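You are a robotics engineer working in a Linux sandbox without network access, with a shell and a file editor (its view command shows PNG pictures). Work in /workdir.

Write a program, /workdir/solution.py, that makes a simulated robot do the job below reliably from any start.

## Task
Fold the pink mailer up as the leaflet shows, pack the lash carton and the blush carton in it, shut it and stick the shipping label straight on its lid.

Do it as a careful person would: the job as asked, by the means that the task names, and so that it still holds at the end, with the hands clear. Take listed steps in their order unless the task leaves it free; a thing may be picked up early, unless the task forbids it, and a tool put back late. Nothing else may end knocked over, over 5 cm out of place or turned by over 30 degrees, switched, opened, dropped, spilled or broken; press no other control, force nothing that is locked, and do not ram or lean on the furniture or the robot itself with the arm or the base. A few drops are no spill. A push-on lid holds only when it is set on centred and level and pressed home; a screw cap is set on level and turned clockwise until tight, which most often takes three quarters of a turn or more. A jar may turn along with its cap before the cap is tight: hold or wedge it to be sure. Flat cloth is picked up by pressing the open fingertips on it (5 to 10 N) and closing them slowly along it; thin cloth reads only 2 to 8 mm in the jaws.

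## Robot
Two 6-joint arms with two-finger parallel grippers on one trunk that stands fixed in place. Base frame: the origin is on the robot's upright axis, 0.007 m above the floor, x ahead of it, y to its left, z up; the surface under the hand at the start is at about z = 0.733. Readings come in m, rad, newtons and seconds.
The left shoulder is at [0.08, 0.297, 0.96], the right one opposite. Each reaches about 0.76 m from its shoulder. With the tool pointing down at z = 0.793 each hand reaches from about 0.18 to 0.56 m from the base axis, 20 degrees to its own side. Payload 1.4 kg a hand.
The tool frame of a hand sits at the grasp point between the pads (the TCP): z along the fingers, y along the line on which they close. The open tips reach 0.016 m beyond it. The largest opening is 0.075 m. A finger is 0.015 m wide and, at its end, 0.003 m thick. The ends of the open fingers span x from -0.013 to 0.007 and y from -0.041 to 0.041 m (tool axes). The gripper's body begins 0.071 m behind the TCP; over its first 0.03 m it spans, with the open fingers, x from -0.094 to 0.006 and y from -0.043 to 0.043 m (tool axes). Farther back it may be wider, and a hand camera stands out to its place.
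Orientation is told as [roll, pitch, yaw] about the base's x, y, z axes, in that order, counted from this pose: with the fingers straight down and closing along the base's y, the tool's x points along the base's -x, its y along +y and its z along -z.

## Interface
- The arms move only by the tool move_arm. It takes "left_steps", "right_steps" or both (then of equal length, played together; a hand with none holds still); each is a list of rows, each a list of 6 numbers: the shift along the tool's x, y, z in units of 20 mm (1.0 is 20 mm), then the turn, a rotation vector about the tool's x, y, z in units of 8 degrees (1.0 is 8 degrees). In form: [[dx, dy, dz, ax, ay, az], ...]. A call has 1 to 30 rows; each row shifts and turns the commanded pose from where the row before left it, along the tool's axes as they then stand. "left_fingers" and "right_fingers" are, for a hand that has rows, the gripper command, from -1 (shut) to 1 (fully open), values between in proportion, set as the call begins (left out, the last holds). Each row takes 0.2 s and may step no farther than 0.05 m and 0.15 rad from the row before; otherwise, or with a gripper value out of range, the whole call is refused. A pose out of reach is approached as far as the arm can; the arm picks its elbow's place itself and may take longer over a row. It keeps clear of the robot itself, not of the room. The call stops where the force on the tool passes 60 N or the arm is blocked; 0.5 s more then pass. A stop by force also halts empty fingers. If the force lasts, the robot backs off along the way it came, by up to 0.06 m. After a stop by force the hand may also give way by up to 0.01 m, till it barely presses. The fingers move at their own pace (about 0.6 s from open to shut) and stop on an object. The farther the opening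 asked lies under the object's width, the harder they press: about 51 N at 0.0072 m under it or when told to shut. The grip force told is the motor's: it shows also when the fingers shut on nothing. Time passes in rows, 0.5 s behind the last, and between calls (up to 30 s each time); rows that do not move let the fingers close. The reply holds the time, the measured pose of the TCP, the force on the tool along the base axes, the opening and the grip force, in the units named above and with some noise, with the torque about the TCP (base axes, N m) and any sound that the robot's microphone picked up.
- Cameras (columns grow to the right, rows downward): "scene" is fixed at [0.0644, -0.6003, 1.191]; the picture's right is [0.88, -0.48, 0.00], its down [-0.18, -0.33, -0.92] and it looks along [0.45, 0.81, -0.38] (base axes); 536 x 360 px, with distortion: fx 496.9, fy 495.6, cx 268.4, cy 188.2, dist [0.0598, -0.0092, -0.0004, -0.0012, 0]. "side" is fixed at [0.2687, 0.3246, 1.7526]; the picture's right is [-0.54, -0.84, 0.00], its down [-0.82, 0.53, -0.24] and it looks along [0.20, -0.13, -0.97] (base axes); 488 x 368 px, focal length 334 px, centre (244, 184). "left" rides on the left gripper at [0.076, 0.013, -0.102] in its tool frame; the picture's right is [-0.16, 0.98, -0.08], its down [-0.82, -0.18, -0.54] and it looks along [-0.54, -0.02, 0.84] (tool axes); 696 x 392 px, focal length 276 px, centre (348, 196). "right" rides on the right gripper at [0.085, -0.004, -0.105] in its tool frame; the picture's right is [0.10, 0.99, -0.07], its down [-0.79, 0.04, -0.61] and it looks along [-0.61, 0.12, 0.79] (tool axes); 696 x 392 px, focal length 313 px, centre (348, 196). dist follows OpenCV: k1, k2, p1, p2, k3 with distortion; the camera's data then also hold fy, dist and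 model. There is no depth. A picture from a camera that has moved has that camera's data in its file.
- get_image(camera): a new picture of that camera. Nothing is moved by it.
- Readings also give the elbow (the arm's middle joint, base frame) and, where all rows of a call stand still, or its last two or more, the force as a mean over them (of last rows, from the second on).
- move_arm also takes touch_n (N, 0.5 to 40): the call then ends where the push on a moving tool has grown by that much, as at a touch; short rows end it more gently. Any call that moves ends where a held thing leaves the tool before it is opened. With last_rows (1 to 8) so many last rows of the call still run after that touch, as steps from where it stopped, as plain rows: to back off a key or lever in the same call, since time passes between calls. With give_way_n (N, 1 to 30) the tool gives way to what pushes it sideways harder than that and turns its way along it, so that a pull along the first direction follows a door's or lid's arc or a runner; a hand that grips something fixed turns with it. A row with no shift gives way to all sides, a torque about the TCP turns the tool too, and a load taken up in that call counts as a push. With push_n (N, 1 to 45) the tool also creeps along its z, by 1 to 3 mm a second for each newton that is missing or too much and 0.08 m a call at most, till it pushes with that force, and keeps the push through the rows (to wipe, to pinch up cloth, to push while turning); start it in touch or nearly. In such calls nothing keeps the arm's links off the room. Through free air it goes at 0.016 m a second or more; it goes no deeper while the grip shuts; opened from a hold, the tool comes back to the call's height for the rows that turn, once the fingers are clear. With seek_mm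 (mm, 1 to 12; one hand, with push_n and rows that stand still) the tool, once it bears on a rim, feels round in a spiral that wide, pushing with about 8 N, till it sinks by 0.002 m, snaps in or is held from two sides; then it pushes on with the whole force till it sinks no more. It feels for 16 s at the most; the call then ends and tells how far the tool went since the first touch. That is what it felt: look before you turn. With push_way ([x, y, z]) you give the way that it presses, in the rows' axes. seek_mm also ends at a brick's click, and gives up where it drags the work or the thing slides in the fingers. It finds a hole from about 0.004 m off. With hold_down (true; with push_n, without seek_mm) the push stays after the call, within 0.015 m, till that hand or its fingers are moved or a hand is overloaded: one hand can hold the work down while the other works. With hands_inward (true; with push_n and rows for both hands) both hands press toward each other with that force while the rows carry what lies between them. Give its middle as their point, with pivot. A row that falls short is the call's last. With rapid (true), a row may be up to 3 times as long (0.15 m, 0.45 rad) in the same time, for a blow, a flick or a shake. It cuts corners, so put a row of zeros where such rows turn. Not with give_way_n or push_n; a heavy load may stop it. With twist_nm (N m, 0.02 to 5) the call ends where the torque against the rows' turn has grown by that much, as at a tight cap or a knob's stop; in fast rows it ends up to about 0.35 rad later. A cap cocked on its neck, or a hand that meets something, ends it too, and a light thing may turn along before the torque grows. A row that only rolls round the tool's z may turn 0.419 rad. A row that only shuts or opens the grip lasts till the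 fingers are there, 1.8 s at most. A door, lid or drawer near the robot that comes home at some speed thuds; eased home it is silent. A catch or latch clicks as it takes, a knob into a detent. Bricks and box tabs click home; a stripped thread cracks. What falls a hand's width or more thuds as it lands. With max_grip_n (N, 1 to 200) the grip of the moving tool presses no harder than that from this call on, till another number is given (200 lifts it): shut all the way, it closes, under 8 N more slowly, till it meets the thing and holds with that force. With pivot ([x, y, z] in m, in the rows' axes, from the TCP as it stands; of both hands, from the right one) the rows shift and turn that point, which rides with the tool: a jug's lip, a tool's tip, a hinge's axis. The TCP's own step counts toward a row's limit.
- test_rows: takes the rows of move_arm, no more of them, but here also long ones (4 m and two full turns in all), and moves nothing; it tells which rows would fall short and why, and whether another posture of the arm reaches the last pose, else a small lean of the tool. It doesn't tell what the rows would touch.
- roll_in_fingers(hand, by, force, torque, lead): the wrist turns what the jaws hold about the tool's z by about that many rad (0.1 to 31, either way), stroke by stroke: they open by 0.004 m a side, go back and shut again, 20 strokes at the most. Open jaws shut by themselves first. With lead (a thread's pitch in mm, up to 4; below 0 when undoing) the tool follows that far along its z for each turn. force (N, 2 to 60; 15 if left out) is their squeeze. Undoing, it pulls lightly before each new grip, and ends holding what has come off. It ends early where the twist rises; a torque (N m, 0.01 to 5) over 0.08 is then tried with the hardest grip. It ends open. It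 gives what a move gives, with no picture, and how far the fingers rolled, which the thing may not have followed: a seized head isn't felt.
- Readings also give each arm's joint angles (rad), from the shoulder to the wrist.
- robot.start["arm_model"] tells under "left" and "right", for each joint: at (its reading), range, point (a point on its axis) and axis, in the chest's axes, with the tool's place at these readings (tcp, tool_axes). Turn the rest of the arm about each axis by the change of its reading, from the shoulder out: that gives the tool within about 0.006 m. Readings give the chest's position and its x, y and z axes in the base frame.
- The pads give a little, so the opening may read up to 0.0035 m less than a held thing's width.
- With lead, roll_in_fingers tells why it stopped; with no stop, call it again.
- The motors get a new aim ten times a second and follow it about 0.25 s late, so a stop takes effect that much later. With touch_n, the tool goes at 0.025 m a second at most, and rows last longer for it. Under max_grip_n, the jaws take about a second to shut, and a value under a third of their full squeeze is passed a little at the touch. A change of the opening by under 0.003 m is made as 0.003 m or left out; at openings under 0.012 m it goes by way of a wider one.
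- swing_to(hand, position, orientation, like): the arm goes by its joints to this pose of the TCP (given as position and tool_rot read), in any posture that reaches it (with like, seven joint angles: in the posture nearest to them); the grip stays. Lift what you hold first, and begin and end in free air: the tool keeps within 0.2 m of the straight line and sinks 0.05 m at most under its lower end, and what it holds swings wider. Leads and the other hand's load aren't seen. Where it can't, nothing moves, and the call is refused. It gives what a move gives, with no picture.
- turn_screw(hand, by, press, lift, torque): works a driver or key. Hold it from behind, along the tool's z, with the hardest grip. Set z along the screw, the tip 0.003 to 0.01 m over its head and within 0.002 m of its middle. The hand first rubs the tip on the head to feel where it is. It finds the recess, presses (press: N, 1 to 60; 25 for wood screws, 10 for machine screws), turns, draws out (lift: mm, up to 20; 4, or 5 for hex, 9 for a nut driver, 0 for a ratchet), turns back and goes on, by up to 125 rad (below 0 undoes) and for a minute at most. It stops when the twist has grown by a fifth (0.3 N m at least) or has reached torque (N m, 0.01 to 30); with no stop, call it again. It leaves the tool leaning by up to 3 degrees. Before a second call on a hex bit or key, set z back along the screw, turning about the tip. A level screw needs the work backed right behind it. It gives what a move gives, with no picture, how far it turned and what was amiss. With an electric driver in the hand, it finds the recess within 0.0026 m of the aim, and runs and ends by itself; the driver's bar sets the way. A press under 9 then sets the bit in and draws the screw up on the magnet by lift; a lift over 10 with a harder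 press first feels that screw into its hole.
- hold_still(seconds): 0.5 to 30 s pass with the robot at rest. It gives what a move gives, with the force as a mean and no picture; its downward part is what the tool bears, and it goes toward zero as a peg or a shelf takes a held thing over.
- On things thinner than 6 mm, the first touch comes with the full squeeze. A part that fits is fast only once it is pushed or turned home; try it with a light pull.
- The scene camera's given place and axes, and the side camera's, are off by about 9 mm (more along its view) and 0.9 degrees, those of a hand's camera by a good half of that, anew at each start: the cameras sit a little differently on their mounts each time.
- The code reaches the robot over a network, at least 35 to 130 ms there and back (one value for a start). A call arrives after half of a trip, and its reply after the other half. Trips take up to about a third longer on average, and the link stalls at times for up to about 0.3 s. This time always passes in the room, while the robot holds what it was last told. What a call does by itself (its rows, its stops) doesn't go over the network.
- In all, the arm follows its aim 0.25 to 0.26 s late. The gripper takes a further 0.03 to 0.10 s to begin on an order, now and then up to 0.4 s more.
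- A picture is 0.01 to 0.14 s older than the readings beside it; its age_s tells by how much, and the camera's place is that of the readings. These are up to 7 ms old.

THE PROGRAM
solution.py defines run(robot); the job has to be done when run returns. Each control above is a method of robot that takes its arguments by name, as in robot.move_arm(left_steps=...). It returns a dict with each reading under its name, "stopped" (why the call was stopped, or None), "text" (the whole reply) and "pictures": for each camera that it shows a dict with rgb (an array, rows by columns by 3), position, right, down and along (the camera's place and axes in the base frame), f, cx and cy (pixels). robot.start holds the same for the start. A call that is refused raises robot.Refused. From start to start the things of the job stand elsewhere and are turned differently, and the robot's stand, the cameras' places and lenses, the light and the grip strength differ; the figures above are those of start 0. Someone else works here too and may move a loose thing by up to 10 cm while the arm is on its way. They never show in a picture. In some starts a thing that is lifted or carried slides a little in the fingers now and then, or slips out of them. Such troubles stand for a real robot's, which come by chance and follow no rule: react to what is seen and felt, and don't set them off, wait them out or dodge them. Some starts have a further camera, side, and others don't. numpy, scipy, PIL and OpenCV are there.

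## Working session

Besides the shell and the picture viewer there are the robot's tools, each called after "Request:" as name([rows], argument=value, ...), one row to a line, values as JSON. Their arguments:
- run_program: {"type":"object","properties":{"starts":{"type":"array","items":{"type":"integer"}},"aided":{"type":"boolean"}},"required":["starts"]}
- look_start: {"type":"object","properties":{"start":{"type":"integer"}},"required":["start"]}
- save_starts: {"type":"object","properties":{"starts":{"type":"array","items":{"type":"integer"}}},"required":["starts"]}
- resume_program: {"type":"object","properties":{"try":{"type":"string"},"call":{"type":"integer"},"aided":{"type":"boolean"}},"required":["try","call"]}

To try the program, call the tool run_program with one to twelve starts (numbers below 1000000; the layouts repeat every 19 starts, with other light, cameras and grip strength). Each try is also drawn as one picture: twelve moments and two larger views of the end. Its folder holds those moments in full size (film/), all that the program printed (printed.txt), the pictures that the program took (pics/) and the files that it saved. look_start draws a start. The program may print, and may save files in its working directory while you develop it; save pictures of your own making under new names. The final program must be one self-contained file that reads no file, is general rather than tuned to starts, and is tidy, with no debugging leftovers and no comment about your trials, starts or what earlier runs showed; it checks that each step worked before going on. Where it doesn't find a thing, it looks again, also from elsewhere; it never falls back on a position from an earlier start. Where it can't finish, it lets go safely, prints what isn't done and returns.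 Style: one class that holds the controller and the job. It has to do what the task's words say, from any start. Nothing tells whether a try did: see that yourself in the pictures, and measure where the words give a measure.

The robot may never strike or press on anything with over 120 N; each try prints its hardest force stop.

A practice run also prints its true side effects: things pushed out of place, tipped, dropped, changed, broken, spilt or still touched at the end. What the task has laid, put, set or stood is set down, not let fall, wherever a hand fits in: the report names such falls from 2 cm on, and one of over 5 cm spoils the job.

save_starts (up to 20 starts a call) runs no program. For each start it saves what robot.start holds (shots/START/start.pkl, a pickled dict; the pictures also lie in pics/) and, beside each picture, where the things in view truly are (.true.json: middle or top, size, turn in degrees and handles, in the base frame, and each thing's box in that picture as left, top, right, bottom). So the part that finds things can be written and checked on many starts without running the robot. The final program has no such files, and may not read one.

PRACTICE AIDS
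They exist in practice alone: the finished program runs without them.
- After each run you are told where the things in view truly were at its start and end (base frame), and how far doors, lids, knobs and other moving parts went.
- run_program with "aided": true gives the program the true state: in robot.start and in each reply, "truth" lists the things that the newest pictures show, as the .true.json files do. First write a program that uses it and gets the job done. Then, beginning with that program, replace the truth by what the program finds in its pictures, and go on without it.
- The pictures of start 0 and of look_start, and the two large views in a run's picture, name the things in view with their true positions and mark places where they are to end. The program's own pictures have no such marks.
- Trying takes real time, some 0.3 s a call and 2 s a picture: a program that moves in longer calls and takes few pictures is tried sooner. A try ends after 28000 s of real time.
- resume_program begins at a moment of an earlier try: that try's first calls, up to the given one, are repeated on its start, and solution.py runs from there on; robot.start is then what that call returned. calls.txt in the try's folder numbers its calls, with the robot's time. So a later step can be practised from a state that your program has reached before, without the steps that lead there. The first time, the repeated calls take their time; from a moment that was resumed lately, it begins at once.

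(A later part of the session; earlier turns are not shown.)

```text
truly, parts that move: pink mailer right front ear turns from 90 (shut) to 0 (open) degrees: -0 at the start, -2.1 to 164.1 on the way, 89.5 at the end; pink mailer front wall turns from 90 (shut) to 0 (open) degrees: 0 at the start, 0 to 124 on the way, 89.4 at the end; pink mailer right outer wall turns from 90 (shut) to 0 (open) degrees: -0 at the start, -1.1 to 90.4 on the way, 89.6 at the end; pink mailer left inner wall turns from 90 (shut) to 0 (open) degrees: 0 at the start, 0 to 111 on the way, 94.7 at the end; pink mailer left front ear turns from 90 (shut) to 0 (open) degrees: -0 at the start, -0 to 155.9 on the way, 89.5 at the end; pink mailer right wall top turns from 90 (shut) to 0 (open) degrees: 0 at the start, 0 to 97.6 on the way, 86.3 at the end; pink mailer left wall top turns from 90 (shut) to 0 (open) degrees: 0 at the start, 0 to 98 on the way, 84.6 at the end; pink mailer left outer wall turns from 90 (shut) to 0 (open) degrees: -0 at the start, -11.3 to 90.4 on the way, 89.6 at the end
The mailer is folded, packed, shut and labelled.

start 1073: the program ran to its end; ended at 783 s after 579 calls; force stops 0; side effects: none; picture: runs/146_start1073/film.png
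truly, at the start (base frame, m): pink mailer middle [0.439, 0.037, 0.74], turned -90.0 degrees; lash carton middle [0.579, 0.375, 0.748], turned 176.0 degrees; pink mailer inside top [0.443, 0.037, 0.742], turned -90.0 degrees; blush carton middle [0.628, 0.262, 0.748], turned -131.0 degrees; shipping label middle [0.562, -0.211, 0.814], turned -124.0 degrees; pink mailer left front ear middle [0.353, 0.157, 0.74], turned to -0.0 degrees (shut 90.0, open 0.0); pink mailer left inner wall middle [0.439, 0.236, 0.74], turned to 0.0 degrees (shut 90.0, open 0.0); pink mailer left wall top middle [0.439, 0.202, 0.74], turned to 0.0 degrees (shut 90.0, open 0.0); pink mailer left outer wall middle [0.439, 0.167, 0.74], turned to -0.0 degrees (shut 90.0, open 0.0); pink mailer right front ear middle [0.353, -0.083, 0.74], turned to -0.0 degrees (shut 90.0, open 0.0); pink mailer front wall middle [0.352, 0.037, 0.74], turned to 0.0 degrees (shut 90.0, open 0.0); pink mailer right outer wall middle [0.44, -0.093, 0.74], turned to -0.0 degrees (shut 90.0, open 0.0); pink mailer left back ear middle [0.526, 0.157, 0.74], turned to 0.0 degrees (shut 90.0, open 0.0); pink mailer right wall top middle [0.44, -0.128, 0.74], turned to 0.0 degrees (shut 90.0, open 0.0); pink mailer right inner wall middle [0.44, -0.162, 0.74], turned to 0.0 degrees (shut 90.0, open 0.0); pink mailer back wall middle [0.528, 0.037, 0.74], turned to -0.0 degrees (shut 90.0, open 0.0)
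truly, at the end (base frame, m): shipping label middle [0.446, 0.031, 0.803], turned -88.0 degrees; pink mailer left wall top middle [0.443, 0.126, 0.804], turned to 87.2 degrees (shut 90.0, open 0.0); pink mailer right wall top middle [0.447, -0.064, 0.804], turned to 85.4 degrees (shut 90.0, open 0.0); pink mailer left outer wall middle [0.443, 0.129, 0.772], turned to 89.6 degrees (shut 90.0, open 0.0); pink mailer left inner wall middle [0.443, 0.122, 0.773], turned to 92.1 degrees (shut 90.0, open 0.0); pink mailer right outer wall middle [0.447, -0.068, 0.772], turned to 89.6 degrees (shut 90.0, open 0.0); pink mailer right lid wing middle [0.448, -0.056, 0.778], turned to 89.1 degrees (shut 90.0, open 0.0); pink mailer right inner wall middle [0.447, -0.06, 0.773], turned to 93.9 degrees (shut 90.0, open 0.0); label feeder middle [0.596, -0.233, 0.776], turned -124.0 degrees; pink mailer lid middle [0.445, 0.031, 0.801], turned to 91.4 degrees (shut 90.0, open 0.0); pink mailer tuck flap middle [0.391, 0.03, 0.771], turned to 88.2 degrees (shut 90.0, open 0.0); pink mailer front wall middle [0.388, 0.03, 0.772], turned to 89.3 degrees (shut 90.0, open 0.0); pink mailer back wall middle [0.501, 0.032, 0.772], turned to 91.0 degrees (shut 90.0, open 0.0)
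truly, parts that move: pink mailer left front ear turns from 90 (shut) to 0 (open) degrees: -0 at the start, -0 to 157.6 on the way, 89.5 at the end; pink mailer left inner wall turns from 90 (shut) to 0 (open) degrees: 0 at the start, 0 to 106.1 on the way, 92.1 at the end; pink mailer left wall top turns from 90 (shut) to 0 (open) degrees: 0 at the start, 0 to 98.5 on the way, 87.2 at the end; pink mailer left outer wall turns from 90 (shut) to 0 (open) degrees: -0 at the start, -11.8 to 90.4 on the way, 89.6 at the end; pink mailer right front ear turns from 90 (shut) to 0 (open) degrees: -0 at the start, -1.6 to 168.4 on the way, 89.5 at the end; pink mailer front wall turns from 90 (shut) to 0 (open) degrees: 0 at the start, 0 to 121.7 on the way, 89.3 at the end; pink mailer right outer wall turns from 90 (shut) to 0 (open) degrees: -0 at the start, -1.3 to 90.4 on the way, 89.6 at the end; pink mailer left back ear turns from 90 (shut) to 0 (open) degrees: 0 at the start, -78.5 to 172 on the way, 89.5 at the end
The mailer is folded, packed, shut and labelled.

start 1074: the program ran to its end; ended at 844 s after 567 calls; force stops 0; side effects: none; picture: runs/146_start1074/film.png
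truly, at the start (base frame, m): pink mailer middle [0.301, 0.164, 0.749], turned -108.0 degrees; lash carton middle [0.575, 0.371, 0.756], turned 18.0 degrees; pink mailer inside top [0.305, 0.163, 0.751], turned -108.0 degrees; blush carton middle [0.356, 0.461, 0.757], turned -146.0 degrees; shipping label middle [0.512, -0.244, 0.823], turned -78.0 degrees; pink mailer right wall top middle [0.25, 0.007, 0.749], turned to 0.0 degrees (shut 90.0, open 0.0); pink mailer right outer wall middle [0.26, 0.04, 0.749], turned to -0.0 degrees (shut 90.0, open 0.0); pink mailer right inner wall middle [0.239, -0.025, 0.749], turned to 0.0 degrees (shut 90.0, open 0.0); pink mailer right back ear middle [0.346, 0.023, 0.749], turned to 0.0 degrees (shut 90.0, open 0.0); pink mailer left inner wall middle [0.363, 0.353, 0.749], turned to 0.0 degrees (shut 90.0, open 0.0); pink mailer left wall top middle [0.352, 0.321, 0.749], turned to 0.0 degrees (shut 90.0, open 0.0); pink mailer left front ear middle [0.256, 0.305, 0.749], turned to -0.0 degrees (shut 90.0, open 0.0); pink mailer right front ear middle [0.181, 0.077, 0.749], turned to -0.0 degrees (shut 90.0, open 0.0); pink mailer left outer wall middle [0.341, 0.288, 0.749], turned to -0.0 degrees (shut 90.0, open 0.0); pink mailer right lid wing middle [0.433, 0.005, 0.749], turned to 0.0 degrees (shut 90.0, open 0.0); pink mailer back wall middle [0.385, 0.137, 0.749], turned to -0.0 degrees (shut 90.0, open 0.0)
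truly, at the end (base frame, m): shipping label middle [0.452, 0.044, 0.812], turned -89.0 degrees; pink mailer left wall top middle [0.451, 0.136, 0.812], turned to 87.9 degrees (shut 90.0, open 0.0); pink mailer right wall top middle [0.455, -0.054, 0.813], turned to 86.4 degrees (shut 90.0, open 0.0); pink mailer left outer wall middle [0.451, 0.14, 0.781], turned to 89.6 degrees (shut 90.0, open 0.0); pink mailer left inner wall middle [0.452, 0.132, 0.782], turned to 91.4 degrees (shut 90.0, open 0.0); pink mailer right outer wall middle [0.455, -0.057, 0.781], turned to 89.6 degrees (shut 90.0, open 0.0); pink mailer right lid wing middle [0.456, -0.046, 0.787], turned to 89.1 degrees (shut 90.0, open 0.0); pink mailer right inner wall middle [0.455, -0.05, 0.782], turned to 92.9 degrees (shut 90.0, open 0.0); label feeder middle [0.552, -0.235, 0.785], turned -78.0 degrees; pink mailer lid middle [0.454, 0.041, 0.81], turned to 91.5 degrees (shut 90.0, open 0.0); pink mailer tuck flap middle [0.399, 0.04, 0.78], turned to 88.1 degrees (shut 90.0, open 0.0); pink mailer front wall middle [0.396, 0.04, 0.781], turned to 89.4 degrees (shut 90.0, open 0.0); pink mailer back wall middle [0.509, 0.042, 0.781], turned to 90.9 degrees (shut 90.0, open 0.0); mailer leaflet middle [0.761, -0.002, 0.88], turned -88.0 degrees; wax strip box middle [0.799, 0.441, 0.821], turned -63.0 degrees
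truly, parts that move: pink mailer right wall top turns from 90 (shut) to 0 (open) degrees: 0 at the start, 0 to 98.6 on the way, 86.4 at the end; pink mailer right outer wall turns from 90 (shut) to 0 (open) degrees: -0 at the start, -2.4 to 90.4 on the way, 89.6 at the end; pink mailer right inner wall turns from 90 (shut) to 0 (open) degrees: 0 at the start, -0.1 to 105.1 on the way, 92.9 at the end; pink mailer right back ear turns from 90 (shut) to 0 (open) degrees: 0 at the start, -43.9 to 166.2 on the way, 89.5 at the end; pink mailer left inner wall turns from 90 (shut) to 0 (open) degrees: 0 at the start, -0.2 to 105 on the way, 91.4 at the end; pink mailer left wall top turns from 90 (shut) to 0 (open) degrees: 0 at the start, -0.2 to 99.3 on the way, 87.9 at the end; pink mailer left front ear turns from 90 (shut) to 0 (open) degrees: -0 at the start, -0 to 156.8 on the way, 89.5 at the end; pink mailer right front ear turns from 90 (shut) to 0 (open) degrees: -0 at the start, -0 to 170.3 on the way, 89.5 at the end
The mailer is folded, packed, shut and labelled.

start 1075: the program ran to its end; ended at 873 s after 616 calls; force stops 0; side effects: none; picture: runs/146_start1075/film.png
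truly, at the start (base frame, m): pink mailer middle [0.342, 0.224, 0.747], turned -103.0 degrees; lash carton middle [0.593, 0.473, 0.754], turned 39.0 degrees; pink mailer inside top [0.346, 0.223, 0.749], turned -103.0 degrees; blush carton middle [0.294, 0.443, 0.754], turned 48.0 degrees; shipping label middle [0.499, -0.273, 0.821], turned -63.0 degrees; pink mailer right inner wall middle [0.299, 0.03, 0.747], turned to 0.0 degrees (shut 90.0, open 0.0); pink mailer right wall top middle [0.306, 0.063, 0.747], turned to 0.0 degrees (shut 90.0, open 0.0); pink mailer right outer wall middle [0.314, 0.097, 0.747], turned to -0.0 degrees (shut 90.0, open 0.0); pink mailer right front ear middle [0.231, 0.126, 0.747], turned to -0.0 degrees (shut 90.0, open 0.0); pink mailer right back ear middle [0.401, 0.088, 0.747], turned to 0.0 degrees (shut 90.0, open 0.0); pink mailer left front ear middle [0.284, 0.36, 0.747], turned to -0.0 degrees (shut 90.0, open 0.0); pink mailer left wall top middle [0.378, 0.385, 0.747], turned to 0.0 degrees (shut 90.0, open 0.0); pink mailer left inner wall middle [0.385, 0.419, 0.747], turned to 0.0 degrees (shut 90.0, open 0.0); pink mailer left outer wall middle [0.37, 0.351, 0.747], turned to -0.0 degrees (shut 90.0, open 0.0); pink mailer right lid wing middle [0.489, 0.079, 0.747], turned to 0.0 degrees (shut 90.0, open 0.0); pink mailer front wall middle [0.256, 0.243, 0.747], turned to 0.0 degrees (shut 90.0, open 0.0)
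truly, at the end (base frame, m): shipping label middle [0.432, 0.032, 0.81], turned -91.0 degrees; pink mailer left wall top middle [0.435, 0.128, 0.81], turned to 86.0 degrees (shut 90.0, open 0.0); pink mailer right wall top middle [0.432, -0.063, 0.811], turned to 84.9 degrees (shut 90.0, open 0.0); pink mailer left outer wall middle [0.435, 0.131, 0.779], turned to 89.6 degrees (shut 90.0, open 0.0); pink mailer right outer wall middle [0.432, -0.066, 0.779], turned to 89.6 degrees (shut 90.0, open 0.0); pink mailer left inner wall middle [0.435, 0.124, 0.78], turned to 93.3 degrees (shut 90.0, open 0.0); pink mailer right lid wing middle [0.433, -0.055, 0.785], turned to 89.4 degrees (shut 90.0, open 0.0); pink mailer right inner wall middle [0.432, -0.059, 0.78], turned to 94.4 degrees (shut 90.0, open 0.0); label feeder middle [0.535, -0.254, 0.783], turned -63.0 degrees; pink mailer lid middle [0.434, 0.033, 0.808], turned to 91.5 degrees (shut 90.0, open 0.0); pink mailer tuck flap middle [0.38, 0.033, 0.777], turned to 88.1 degrees (shut 90.0, open 0.0); pink mailer front wall middle [0.377, 0.033, 0.778], turned to 89.4 degrees (shut 90.0, open 0.0); pink mailer back wall middle [0.49, 0.032, 0.779], turned to 90.9 degrees (shut 90.0, open 0.0); mailer leaflet middle [0.729, 0.054, 0.878], turned -93.0 degrees; wax strip box middle [0.806, 0.422, 0.824], turned -82.0 degrees
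truly, parts that move: pink mailer right inner wall turns from 90 (shut) to 0 (open) degrees: 0 at the start, -0.3 to 110.6 on the way, 94.4 at the end; pink mailer right wall top turns from 90 (shut) to 0 (open) degrees: 0 at the start, -0.1 to 98.6 on the way, 84.9 at the end; pink mailer right outer wall turns from 90 (shut) to 0 (open) degrees: -0 at the start, -2.4 to 90.4 on the way, 89.6 at the end; pink mailer right front ear turns from 90 (shut) to 0 (open) degrees: -0 at the start, -1.8 to 166.5 on the way, 89.5 at the end; pink mailer right back ear turns from 90 (shut) to 0 (open) degrees: 0 at the start, -45 to 167.1 on the way, 89.5 at the end; pink mailer left front ear turns from 90 (shut) to 0 (open) degrees: -0 at the start, -0.1 to 153.9 on the way, 89.5 at the end; pink mailer left wall top turns from 90 (shut) to 0 (open) degrees: 0 at the start, 0 to 98.6 on the way, 86 at the end; pink mailer left inner wall turns from 90 (shut) to 0 (open) degrees: 0 at the start, 0 to 110.8 on the way, 93.3 at the end
The mailer is folded, packed, shut and labelled.

start 1076: the program ran to its end; ended at 797 s after 564 calls; force stops 0; side effects: none; picture: runs/146_start1076/film.png
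truly, at the start (base frame, m): pink mailer middle [0.431, -0.052, 0.739], turned -104.0 degrees; lash carton middle [0.59, 0.329, 0.746], turned -130.0 degrees; pink mailer inside top [0.435, -0.053, 0.741], turned -104.0 degrees; blush carton middle [0.572, 0.235, 0.747], turned -6.0 degrees; shipping label middle [0.515, -0.459, 0.813], turned -136.0 degrees; pink mailer right wall top middle [0.391, -0.212, 0.739], turned to 0.0 degrees (shut 90.0, open 0.0); pink mailer right front ear middle [0.318, -0.147, 0.739], turned to -0.0 degrees (shut 90.0, open 0.0); pink mailer right outer wall middle [0.4, -0.178, 0.739], turned to -0.0 degrees (shut 90.0, open 0.0); pink mailer right inner wall middle [0.383, -0.245, 0.739], turned to 0.0 degrees (shut 90.0, open 0.0); pink mailer right back ear middle [0.486, -0.19, 0.739], turned to 0.0 degrees (shut 90.0, open 0.0); pink mailer front wall middle [0.346, -0.031, 0.739], turned to 0.0 degrees (shut 90.0, open 0.0); pink mailer back wall middle [0.517, -0.074, 0.739], turned to -0.0 degrees (shut 90.0, open 0.0); pink mailer right lid wing middle [0.574, -0.202, 0.739], turned to 0.0 degrees (shut 90.0, open 0.0); pink mailer lid middle [0.601, -0.095, 0.739], turned to -0.0 degrees (shut 90.0, open 0.0); pink mailer left front ear middle [0.377, 0.085, 0.739], turned to -0.0 degrees (shut 90.0, open 0.0); pink mailer left outer wall middle [0.463, 0.074, 0.739], turned to -0.0 degrees (shut 90.0, open 0.0)
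truly, at the end (base frame, m): shipping label middle [0.433, 0.03, 0.802], turned -90.0 degrees; pink mailer right wall top middle [0.435, -0.066, 0.802], turned to 85.6 degrees (shut 90.0, open 0.0); pink mailer left wall top middle [0.433, 0.124, 0.803], turned to 85.4 degrees (shut 90.0, open 0.0); pink mailer right outer wall middle [0.435, -0.069, 0.771], turned to 89.6 degrees (shut 90.0, open 0.0); pink mailer left outer wall middle [0.433, 0.128, 0.771], turned to 89.6 degrees (shut 90.0, open 0.0); pink mailer right inner wall middle [0.435, -0.062, 0.772], turned to 93.7 degrees (shut 90.0, open 0.0); pink mailer right lid wing middle [0.436, -0.056, 0.777], turned to 93.6 degrees (shut 90.0, open 0.0); pink mailer left inner wall middle [0.433, 0.12, 0.772], turned to 93.9 degrees (shut 90.0, open 0.0); pink mailer lid middle [0.434, 0.029, 0.8], turned to 91.4 degrees (shut 90.0, open 0.0); pink mailer tuck flap middle [0.38, 0.029, 0.769], turned to 88.2 degrees (shut 90.0, open 0.0); pink mailer front wall middle [0.377, 0.029, 0.77], turned to 89.3 degrees (shut 90.0, open 0.0); pink mailer back wall middle [0.49, 0.029, 0.771], turned to 91.1 degrees (shut 90.0, open 0.0); label feeder middle [0.544, -0.488, 0.775], turned -136.0 degrees; mailer leaflet middle [0.855, -0.154, 0.87], turned -107.0 degrees
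truly, parts that move: pink mailer right wall top turns from 90 (shut) to 0 (open) degrees: 0 at the start, 0 to 97.8 on the way, 85.6 at the end; pink mailer right front ear turns from 90 (shut) to 0 (open) degrees: -0 at the start, -1.7 to 170.7 on the way, 89.5 at the end; pink mailer right outer wall turns from 90 (shut) to 0 (open) degrees: -0 at the start, -1.1 to 90.4 on the way, 89.6 at the end; pink mailer right inner wall turns from 90 (shut) to 0 (open) degrees: 0 at the start, 0 to 109.6 on the way, 93.7 at the end; pink mailer right back ear turns from 90 (shut) to 0 (open) degrees: 0 at the start, -45.1 to 168.2 on the way, 89.5 at the end; pink mailer front wall turns from 90 (shut) to 0 (open) degrees: 0 at the start, 0 to 119 on the way, 89.3 at the end; pink mailer back wall turns from 90 (shut) to 0 (open) degrees: -0 at the start, -0 to 162.5 on the way, 91.1 at the end; pink mailer right lid wing turns from 90 (shut) to 0 (open) degrees: 0 at the start, 0 to 172 on the way, 93.6 at the end
The mailer is folded, packed, shut and labelled.

start 1077: the program ran to its end; ended at 802 s after 561 calls; force stops 0; side effects: none; picture: runs/146_start1077/film.png
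truly, at the start (base frame, m): pink mailer middle [0.391, 0.144, 0.737], turned -127.0 degrees; lash carton middle [0.451, 0.528, 0.744], turned 107.0 degrees; pink mailer inside top [0.395, 0.142, 0.739], turned -127.0 degrees; blush carton middle [0.397, 0.434, 0.745], turned -50.0 degrees; shipping label middle [0.56, -0.177, 0.811], turned -73.0 degrees; pink mailer right inner wall middle [0.27, -0.014, 0.737], turned to 0.0 degrees (shut 90.0, open 0.0); pink mailer right wall top middle [0.291, 0.013, 0.737], turned to 0.0 degrees (shut 90.0, open 0.0); pink mailer right outer wall middle [0.312, 0.041, 0.737], turned to -0.0 degrees (shut 90.0, open 0.0); pink mailer right front ear middle [0.25, 0.101, 0.737], turned to -0.0 degrees (shut 90.0, open 0.0); pink mailer right back ear middle [0.387, -0.004, 0.737], turned to 0.0 degrees (shut 90.0, open 0.0); pink mailer right lid wing middle [0.463, -0.05, 0.737], turned to 0.0 degrees (shut 90.0, open 0.0); pink mailer front wall middle [0.322, 0.197, 0.737], turned to 0.0 degrees (shut 90.0, open 0.0); pink mailer back wall middle [0.461, 0.091, 0.737], turned to -0.0 degrees (shut 90.0, open 0.0); pink mailer lid middle [0.53, 0.038, 0.737], turned to -0.0 degrees (shut 90.0, open 0.0); pink mailer left front ear middle [0.395, 0.292, 0.737], turned to -0.0 degrees (shut 90.0, open 0.0); pink mailer left outer wall middle [0.47, 0.247, 0.737], turned to -0.0 degrees (shut 90.0, open 0.0)
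truly, at the end (base frame, m): shipping label middle [0.441, 0.103, 0.8], turned -87.0 degrees; pink mailer left wall top middle [0.437, 0.2, 0.801], turned to 86.0 degrees (shut 90.0, open 0.0); pink mailer right wall top middle [0.448, 0.009, 0.801], turned to 85.7 degrees (shut 90.0, open 0.0); pink mailer left outer wall middle [0.437, 0.203, 0.769], turned to 89.6 degrees (shut 90.0, open 0.0); pink mailer left inner wall middle [0.437, 0.196, 0.77], turned to 93.3 degrees (shut 90.0, open 0.0); pink mailer right outer wall middle [0.448, 0.006, 0.769], turned to 89.6 degrees (shut 90.0, open 0.0); pink mailer right lid wing middle [0.448, 0.017, 0.775], turned to 89.1 degrees (shut 90.0, open 0.0); pink mailer right inner wall middle [0.447, 0.013, 0.77], turned to 93.7 degrees (shut 90.0, open 0.0); pink mailer lid middle [0.443, 0.105, 0.798], turned to 91.5 degrees (shut 90.0, open 0.0); label feeder middle [0.599, -0.166, 0.773], turned -73.0 degrees; pink mailer tuck flap middle [0.388, 0.101, 0.768], turned to 88.1 degrees (shut 90.0, open 0.0); pink mailer front wall middle [0.385, 0.101, 0.769], turned to 89.2 degrees (shut 90.0, open 0.0); pink mailer back wall middle [0.498, 0.108, 0.769], turned to 91.0 degrees (shut 90.0, open 0.0); mailer leaflet middle [0.792, 0.203, 0.869], turned -81.0 degrees; wax strip box middle [0.762, 0.594, 0.815], turned -116.0 degrees
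truly, parts that move: pink mailer right inner wall turns from 90 (shut) to 0 (open) degrees: 0 at the start, 0 to 107.7 on the way, 93.7 at the end; pink mailer right wall top turns from 90 (shut) to 0 (open) degrees: 0 at the start, 0 to 95.2 on the way, 85.7 at the end; pink mailer right outer wall turns from 90 (shut) to 0 (open) degrees: -0 at the start, -0.4 to 90.4 on the way, 89.6 at the end; pink mailer right front ear turns from 90 (shut) to 0 (open) degrees: -0 at the start, -1.5 to 167.5 on the way, 89.5 at the end; pink mailer right back ear turns from 90 (shut) to 0 (open) degrees: 0 at the start, -45.2 to 165.5 on the way, 89.5 at the end; pink mailer right lid wing turns from 90 (shut) to 0 (open) degrees: 0 at the start, 0 to 156.4 on the way, 89.1 at the end; pink mailer front wall turns from 90 (shut) to 0 (open) degrees: 0 at the start, 0 to 118.6 on the way, 89.2 at the end; pink mailer back wall turns from 90 (shut) to 0 (open) degrees: -0 at the start, -0 to 162.6 on the way, 91 at the end
The mailer is folded, packed, shut and labelled.

start 1078: the program ran to its end; ended at 925 s after 657 calls; force stops 0; side effects: none; picture: runs/146_start1078/film.png
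truly, at the start (base frame, m): pink mailer middle [0.401, 0.072, 0.741], turned -78.0 degrees; lash carton middle [0.481, 0.359, 0.748], turned -154.0 degrees; pink mailer inside top [0.405, 0.073, 0.742], turned -78.0 degrees; blush carton middle [0.652, 0.398, 0.748], turned 136.0 degrees; shipping label middle [0.524, -0.24, 0.815], turned -49.0 degrees; pink mailer left inner wall middle [0.358, 0.267, 0.741], turned to 0.0 degrees (shut 90.0, open 0.0); pink mailer left wall top middle [0.366, 0.233, 0.741], turned to 0.0 degrees (shut 90.0, open 0.0); pink mailer left outer wall middle [0.373, 0.199, 0.741], turned to -0.0 degrees (shut 90.0, open 0.0); pink mailer front wall middle [0.316, 0.053, 0.741], turned to 0.0 degrees (shut 90.0, open 0.0); pink mailer right front ear middle [0.343, -0.064, 0.741], turned to -0.0 degrees (shut 90.0, open 0.0); pink mailer left back ear middle [0.46, 0.208, 0.741], turned to 0.0 degrees (shut 90.0, open 0.0); pink mailer left front ear middle [0.291, 0.171, 0.741], turned to -0.0 degrees (shut 90.0, open 0.0); pink mailer right outer wall middle [0.429, -0.055, 0.741], turned to -0.0 degrees (shut 90.0, open 0.0); pink mailer right wall top middle [0.437, -0.089, 0.741], turned to 0.0 degrees (shut 90.0, open 0.0); pink mailer left lid wing middle [0.548, 0.218, 0.741], turned to 0.0 degrees (shut 90.0, open 0.0); pink mailer right inner wall middle [0.444, -0.122, 0.741], turned to 0.0 degrees (shut 90.0, open 0.0)
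truly, at the end (base frame, m): shipping label middle [0.441, 0.06, 0.803], turned -93.0 degrees; pink mailer left wall top middle [0.448, 0.156, 0.804], turned to 85.9 degrees (shut 90.0, open 0.0); pink mailer right wall top middle [0.439, -0.034, 0.804], turned to 92.0 degrees (shut 90.0, open 0.0); pink mailer left outer wall middle [0.448, 0.16, 0.773], turned to 89.6 degrees (shut 90.0, open 0.0); pink mailer right outer wall middle [0.439, -0.037, 0.773], turned to 89.6 degrees (shut 90.0, open 0.0); pink mailer left inner wall middle [0.448, 0.153, 0.774], turned to 93.4 degrees (shut 90.0, open 0.0); pink mailer right lid wing middle [0.441, -0.026, 0.778], turned to 89.0 degrees (shut 90.0, open 0.0); pink mailer right inner wall middle [0.439, -0.03, 0.773], turned to 87.4 degrees (shut 90.0, open 0.0); label feeder middle [0.554, -0.213, 0.777], turned -49.0 degrees; pink mailer lid middle [0.444, 0.061, 0.802], turned to 91.4 degrees (shut 90.0, open 0.0); pink mailer tuck flap middle [0.39, 0.064, 0.771], turned to 88.2 degrees (shut 90.0, open 0.0); pink mailer front wall middle [0.387, 0.064, 0.772], turned to 89.3 degrees (shut 90.0, open 0.0); pink mailer back wall middle [0.5, 0.059, 0.773], turned to 91.0 degrees (shut 90.0, open 0.0); mailer leaflet middle [0.84, 0.108, 0.872], turned -97.0 degrees
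truly, parts that move: pink mailer left inner wall turns from 90 (shut) to 0 (open) degrees: 0 at the start, 0 to 107.2 on the way, 93.4 at the end; pink mailer left wall top turns from 90 (shut) to 0 (open) degrees: 0 at the start, 0 to 99.2 on the way, 85.9 at the end; pink mailer left outer wall turns from 90 (shut) to 0 (open) degrees: -0 at the start, -8.7 to 90.4 on the way, 89.6 at the end; pink mailer front wall turns from 90 (shut) to 0 (open) degrees: 0 at the start, 0 to 122 on the way, 89.3 at the end; pink mailer right front ear turns from 90 (shut) to 0 (open) degrees: -0 at the start, -1.9 to 167.2 on the way, 89.5 at the end; pink mailer left back ear turns from 90 (shut) to 0 (open) degrees: 0 at the start, -77.7 to 172 on the way, 89.5 at the end; pink mailer left front ear turns from 90 (shut) to 0 (open) degrees: -0 at the start, -0 to 159.3 on the way, 89.5 at the end; pink mailer right outer wall turns from 90 (shut) to 0 (open) degrees: -0 at the start, -1 to 90.4 on the way, 89.6 at the end
The mailer is folded, packed, shut and labelled.

start 1079: the program ran to its end; ended at 833 s after 581 calls; force stops 0; side effects: none; picture: runs/146_start1079/film.png
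truly, at the start (base frame, m): pink mailer middle [0.354, 0.031, 0.743], turned -89.0 degrees; lash carton middle [0.266, 0.363, 0.75], turned 163.0 degrees; pink mailer inside top [0.358, 0.031, 0.745], turned -89.0 degrees; blush carton middle [0.383, 0.398, 0.751], turned -34.0 degrees; shipping label middle [0.498, -0.21, 0.817], turned -74.0 degrees; pink mailer right front ear middle [0.27, -0.091, 0.743], turned to -0.0 degrees (shut 90.0, open 0.0); pink mailer front wall middle [0.267, 0.029, 0.743], turned to 0.0 degrees (shut 90.0, open 0.0); pink mailer right outer wall middle [0.357, -0.099, 0.743], turned to -0.0 degrees (shut 90.0, open 0.0); pink mailer right wall top middle [0.358, -0.134, 0.743], turned to 0.0 degrees (shut 90.0, open 0.0); pink mailer left inner wall middle [0.35, 0.23, 0.743], turned to 0.0 degrees (shut 90.0, open 0.0); pink mailer left wall top middle [0.35, 0.196, 0.743], turned to 0.0 degrees (shut 90.0, open 0.0); pink mailer right inner wall middle [0.359, -0.168, 0.743], turned to 0.0 degrees (shut 90.0, open 0.0); pink mailer left outer wall middle [0.351, 0.161, 0.743], turned to -0.0 degrees (shut 90.0, open 0.0); pink mailer left front ear middle [0.265, 0.149, 0.743], turned to -0.0 degrees (shut 90.0, open 0.0); pink mailer right back ear middle [0.444, -0.087, 0.743], turned to 0.0 degrees (shut 90.0, open 0.0); pink mailer left back ear middle [0.438, 0.153, 0.743], turned to 0.0 degrees (shut 90.0, open 0.0)
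truly, at the end (base frame, m): shipping label middle [0.427, 0.085, 0.806], turned -89.0 degrees; pink mailer right wall top middle [0.43, -0.011, 0.806], turned to 87.8 degrees (shut 90.0, open 0.0); pink mailer left wall top middle [0.427, 0.18, 0.806], turned to 85.8 degrees (shut 90.0, open 0.0); pink mailer right outer wall middle [0.43, -0.014, 0.775], turned to 89.6 degrees (shut 90.0, open 0.0); pink mailer left outer wall middle [0.427, 0.183, 0.775], turned to 89.6 degrees (shut 90.0, open 0.0); pink mailer right lid wing middle [0.431, -0.003, 0.781], turned to 89.1 degrees (shut 90.0, open 0.0); pink mailer right inner wall middle [0.43, -0.007, 0.775], turned to 91.5 degrees (shut 90.0, open 0.0); pink mailer left inner wall middle [0.427, 0.176, 0.776], turned to 93.5 degrees (shut 90.0, open 0.0); label feeder middle [0.537, -0.198, 0.779], turned -74.0 degrees; pink mailer lid middle [0.429, 0.084, 0.804], turned to 91.3 degrees (shut 90.0, open 0.0); pink mailer front wall middle [0.371, 0.084, 0.774], turned to 89.3 degrees (shut 90.0, open 0.0); pink mailer tuck flap middle [0.374, 0.084, 0.773], turned to 88.3 degrees (shut 90.0, open 0.0); pink mailer back wall middle [0.484, 0.085, 0.775], turned to 91.1 degrees (shut 90.0, open 0.0); mailer leaflet middle [0.785, 0.137, 0.874], turned -83.0 degrees; wax strip box middle [0.781, 0.522, 0.813], turned -91.0 degrees
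truly, parts that move: pink mailer right front ear turns from 90 (shut) to 0 (open) degrees: -0 at the start, -2.4 to 167 on the way, 89.5 at the end; pink mailer front wall turns from 90 (shut) to 0 (open) degrees: 0 at the start, 0 to 121.4 on the way, 89.3 at the end; pink mailer right outer wall turns from 90 (shut) to 0 (open) degrees: -0 at the start, -1.6 to 90.4 on the way, 89.6 at the end; pink mailer right wall top turns from 90 (shut) to 0 (open) degrees: 0 at the start, 0 to 97.7 on the way, 87.8 at the end; pink mailer left inner wall turns from 90 (shut) to 0 (open) degrees: 0 at the start, -0.3 to 109.3 on the way, 93.5 at the end; pink mailer left wall top turns from 90 (shut) to 0 (open) degrees: 0 at the start, -0.3 to 98.8 on the way, 85.8 at the end; pink mailer right inner wall turns from 90 (shut) to 0 (open) degrees: 0 at the start, 0 to 107.8 on the way, 91.5 at the end; pink mailer left outer wall turns from 90 (shut) to 0 (open) degrees: -0 at the start, -7.8 to 90.4 on the way, 89.6 at the end
The mailer is folded, packed, shut and labelled.
```

```bash
cd /workdir && ls runs/146_start1070 && ls runs/146_start1070/film && ls runs/146_start1070/pics | wc -l && for s in 1070 1071 1072 1073 1074 1075 1076 1077 1078 1079; do echo $s $(cat runs/146_start$s/printed.txt); done; cat t90.py | head -30; cat mont.py; tail -3 runs/146_start1070/calls.txt; cmp solution.py final_146.py && echo same
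```

```text
calls.txt
film
film.png
pics
printed.txt
solution.py
00_0s.png
01_56s.png
02_121s.png
03_165s.png
04_297s.png
05_412s.png
06_502s.png
07_675s.png
08_768s.png
09_837s.png
10_899s.png
11_969s.png
372
1070 The mailer is folded, packed, shut and labelled.
1071 The mailer is folded, packed, shut and labelled.
1072 The mailer is folded, packed, shut and labelled.
1073 The mailer is folded, packed, shut and labelled.
1074 The mailer is folded, packed, shut and labelled.
1075 The mailer is folded, packed, shut and labelled.
1076 The mailer is folded, packed, shut and labelled.
1077 The mailer is folded, packed, shut and labelled.
1078 The mailer is folded, packed, shut and labelled.
1079 The mailer is folded, packed, shut and labelled.
import pickle,glob,sys,re,numpy as np
for d in sorted(glob.glob('runs/'+sys.argv[1]+'*')):
    try: L=pickle.load(open(d+'/log.pkl','rb'))
    except Exception: continue
    T={}
    for _,_,r,_ in L[:40]: T.update({t['name']:t for t in r.get('truth') or []})
    a,b=(np.array(T[n+' carton']['size'][:2])*1e3 for n in('lash','blush'))
    t=open(d+'/out.txt').read(); t=t[t.find(' lside'):t.find(' packed')]
    P=re.findall(r'lash \[ *(-?\d+)\. +(-?\d+)\. +(-?\d+)\.\] \S+ (\d+) +blush \[ *(-?\d+)\. +(-?\d+)\. +(-?\d+)\.\] \S+ (\d+)',t)
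    M=re.findall(r'(?m)^(lash|blush) \[ *(\S+) .*\[ *([\d.]+) +([\d.]+) *\]',t)
    if len(P)<2: continue
    P=np.array(P,int); ml=[m for m in M if m[0]=='lash']; mb=[m for m in M if m[0]=='blush']
    print(d[5:],'true',a.round(),b.round(),'meas',ml[-1][2],mb[-1][2],'lash x',P[-2,0],'seen',ml[-2][1],'->',P[-1,0],'blush',P[-1,4],'gap',round(P[-1,0]-a[0]/2-P[-1,4]-b[0]/2,1),'ends',round(P[-1,4]-b[0]/2),round(P[-1,0]+a[0]/2),'tilt',P[-1,3],P[-1,7])
"""mont.py out cols width run name... : montage of a run's pictures"""
import sys,cv2,numpy as np
out,cols,w,run=sys.argv[1],int(sys.argv[2]),int(sys.argv[3]),sys.argv[4]; I=[]
for n in sys.argv[5:]:
    if '_start' in n: run=n; continue
    n,_,c=n.partition(':'); im=cv2.imread(f'runs/{run}/{n if "/" in n else "pics/"+n}.png')
    if c: a,b,cc,d=map(int,c.split(',')); im=im[b:d,a:cc]
    h=int(w*.6); s=min(w/im.shape[1],h/im.shape[0]); im=cv2.resize(im,None,fx=s,fy=s,interpolation=cv2.INTER_CUBIC); o=np.zeros((h,w,3),np.uint8); o[:im.shape[0],:im.shape[1]]=im[:h,:w]
    cv2.putText(o,n,(4,14),0,.5,(0,255,255),1); I.append(o)
while len(I)%cols: I.append(I[0]*0)
cv2.imwrite(out,np.vstack([np.hstack(I[i:i+cols]) for i in range(0,len(I),cols)]))
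730 967.3 s move_arm
731 967.3 s get_image
732 969.1 s move_arm
same
```

View /workdir/runs/146_start1070/film.png

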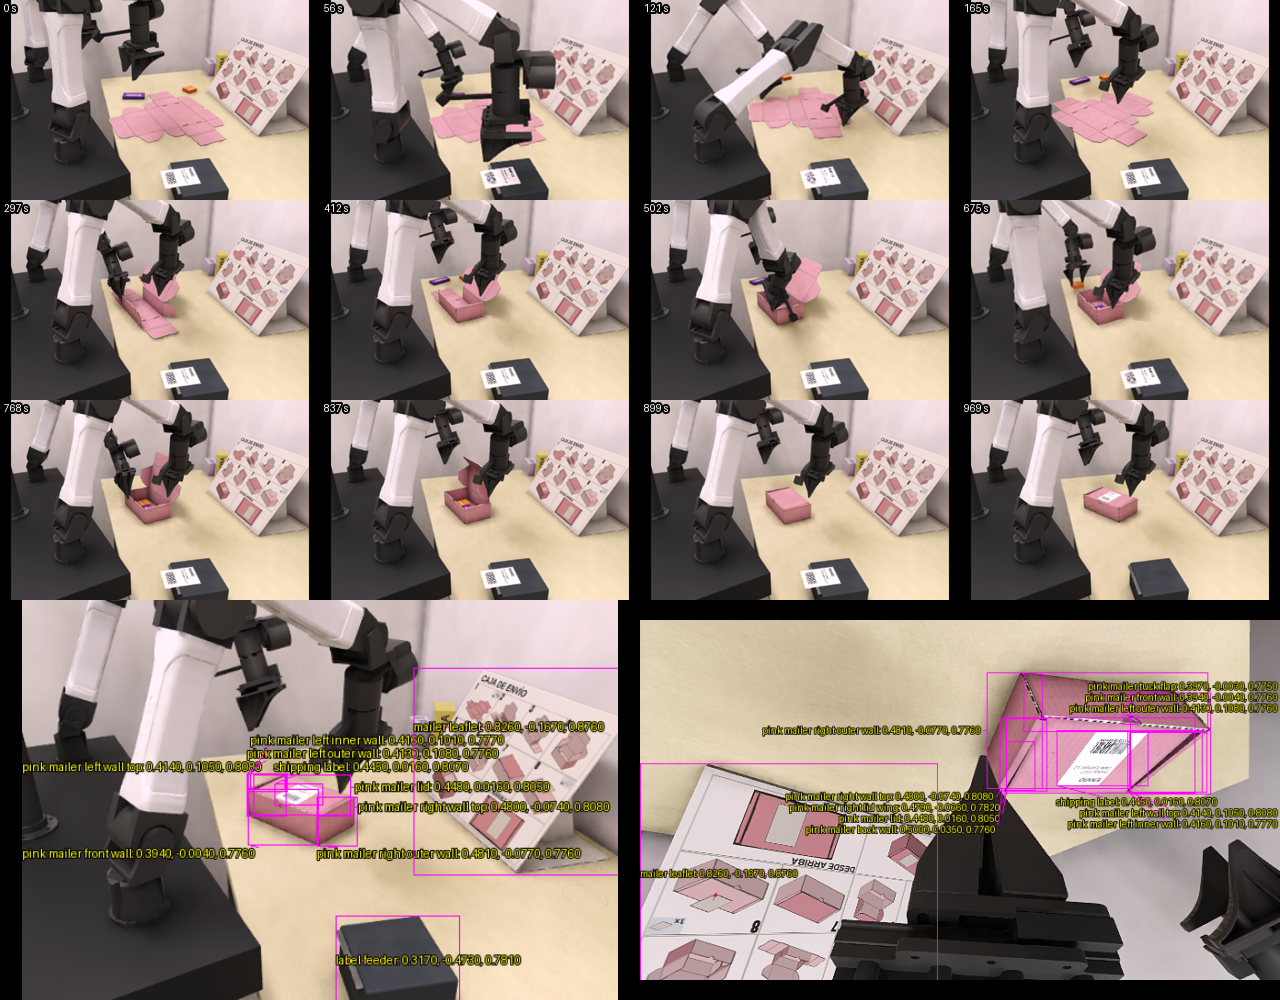

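```bash
cd /workdir && cat > t120.py <<'E'
import glob,cv2,numpy as np,sys
rows=[]
for d in sorted(glob.glob(f'runs/{sys.argv[1]}_start*')):
    F=sorted(glob.glob(d+'/film/*.png')); r=[]
    for i in (8,9,11):
        im=cv2.imread(F[i]); h,w=im.shape[:2]
        c=im[int(.25*h):int(.75*h),int(.3*w):int(.68*w)]
        c=cv2.resize(c,(260,228),interpolation=cv2.INTER_CUBIC); cv2.putText(c,d[-4:]+' '+F[i].split('_')[-1][:-4],(3,14),0,.5,(0,255,255),1); r.append(c)
    rows.append(np.hstack(r))
if len(rows)%2: rows.append(rows[0]*0)
cv2.imwrite(f'v/end{sys.argv[1]}.png',np.vstack([np.hstack(rows[i:i+2]) for i in range(0,len(rows),2)]))
E
python3 t120.py 146
python3 - <<'E'
import numpy as np
# label xy, yaw, lid xy, left outer, right outer
D={1070:((.445,.016),-69,(.448,.016),(.413,.108),(.481,-.077)),
1071:((.45,.042),-89,(.447,.042),(.447,.141),(.447,-.056)),
1072:((.43,.018),-88,(.435,.018),(.439,.117),(.43,-.08)),
1073:((.446,.031),-88,(.445,.031),(.443,.129),(.447,-.068)),
1074:((.452,.044),-89,(.454,.041),(.451,.14),(.455,-.057)),
1075:((.432,.032),-91,(.434,.033),(.435,.131),(.432,-.066)),
1076:((.433,.03),-90,(.434,.029),(.433,.128),(.435,-.069)),
1077:((.441,.103),-87,(.443,.105),(.437,.203),(.448,.006)),
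1078:((.441,.06),-93,(.444,.061),(.448,.16),(.439,-.037)),
1079:((.427,.085),-89,(.429,.084),(.427,.183),(.43,-.014))}
for s,(l,y,c,a,b) in D.items():
    d=np.subtract(b,a); print(s,'off mm',round(1e3*np.linalg.norm(np.subtract(l,c)),1),'skew deg',round(y-np.degrees(np.arctan2(d[1],d[0])),1))
E
```

```text
1070 off mm 3.0 skew deg 0.8
1071 off mm 3.0 skew deg 1.0
1072 off mm 5.0 skew deg 4.6
1073 off mm 1.0 skew deg 0.8
1074 off mm 3.6 skew deg -0.2
1075 off mm 2.2 skew deg -0.1
1076 off mm 1.4 skew deg -0.6
1077 off mm 2.8 skew deg -0.2
1078 off mm 3.2 skew deg -0.4
1079 off mm 2.2 skew deg 0.1
```

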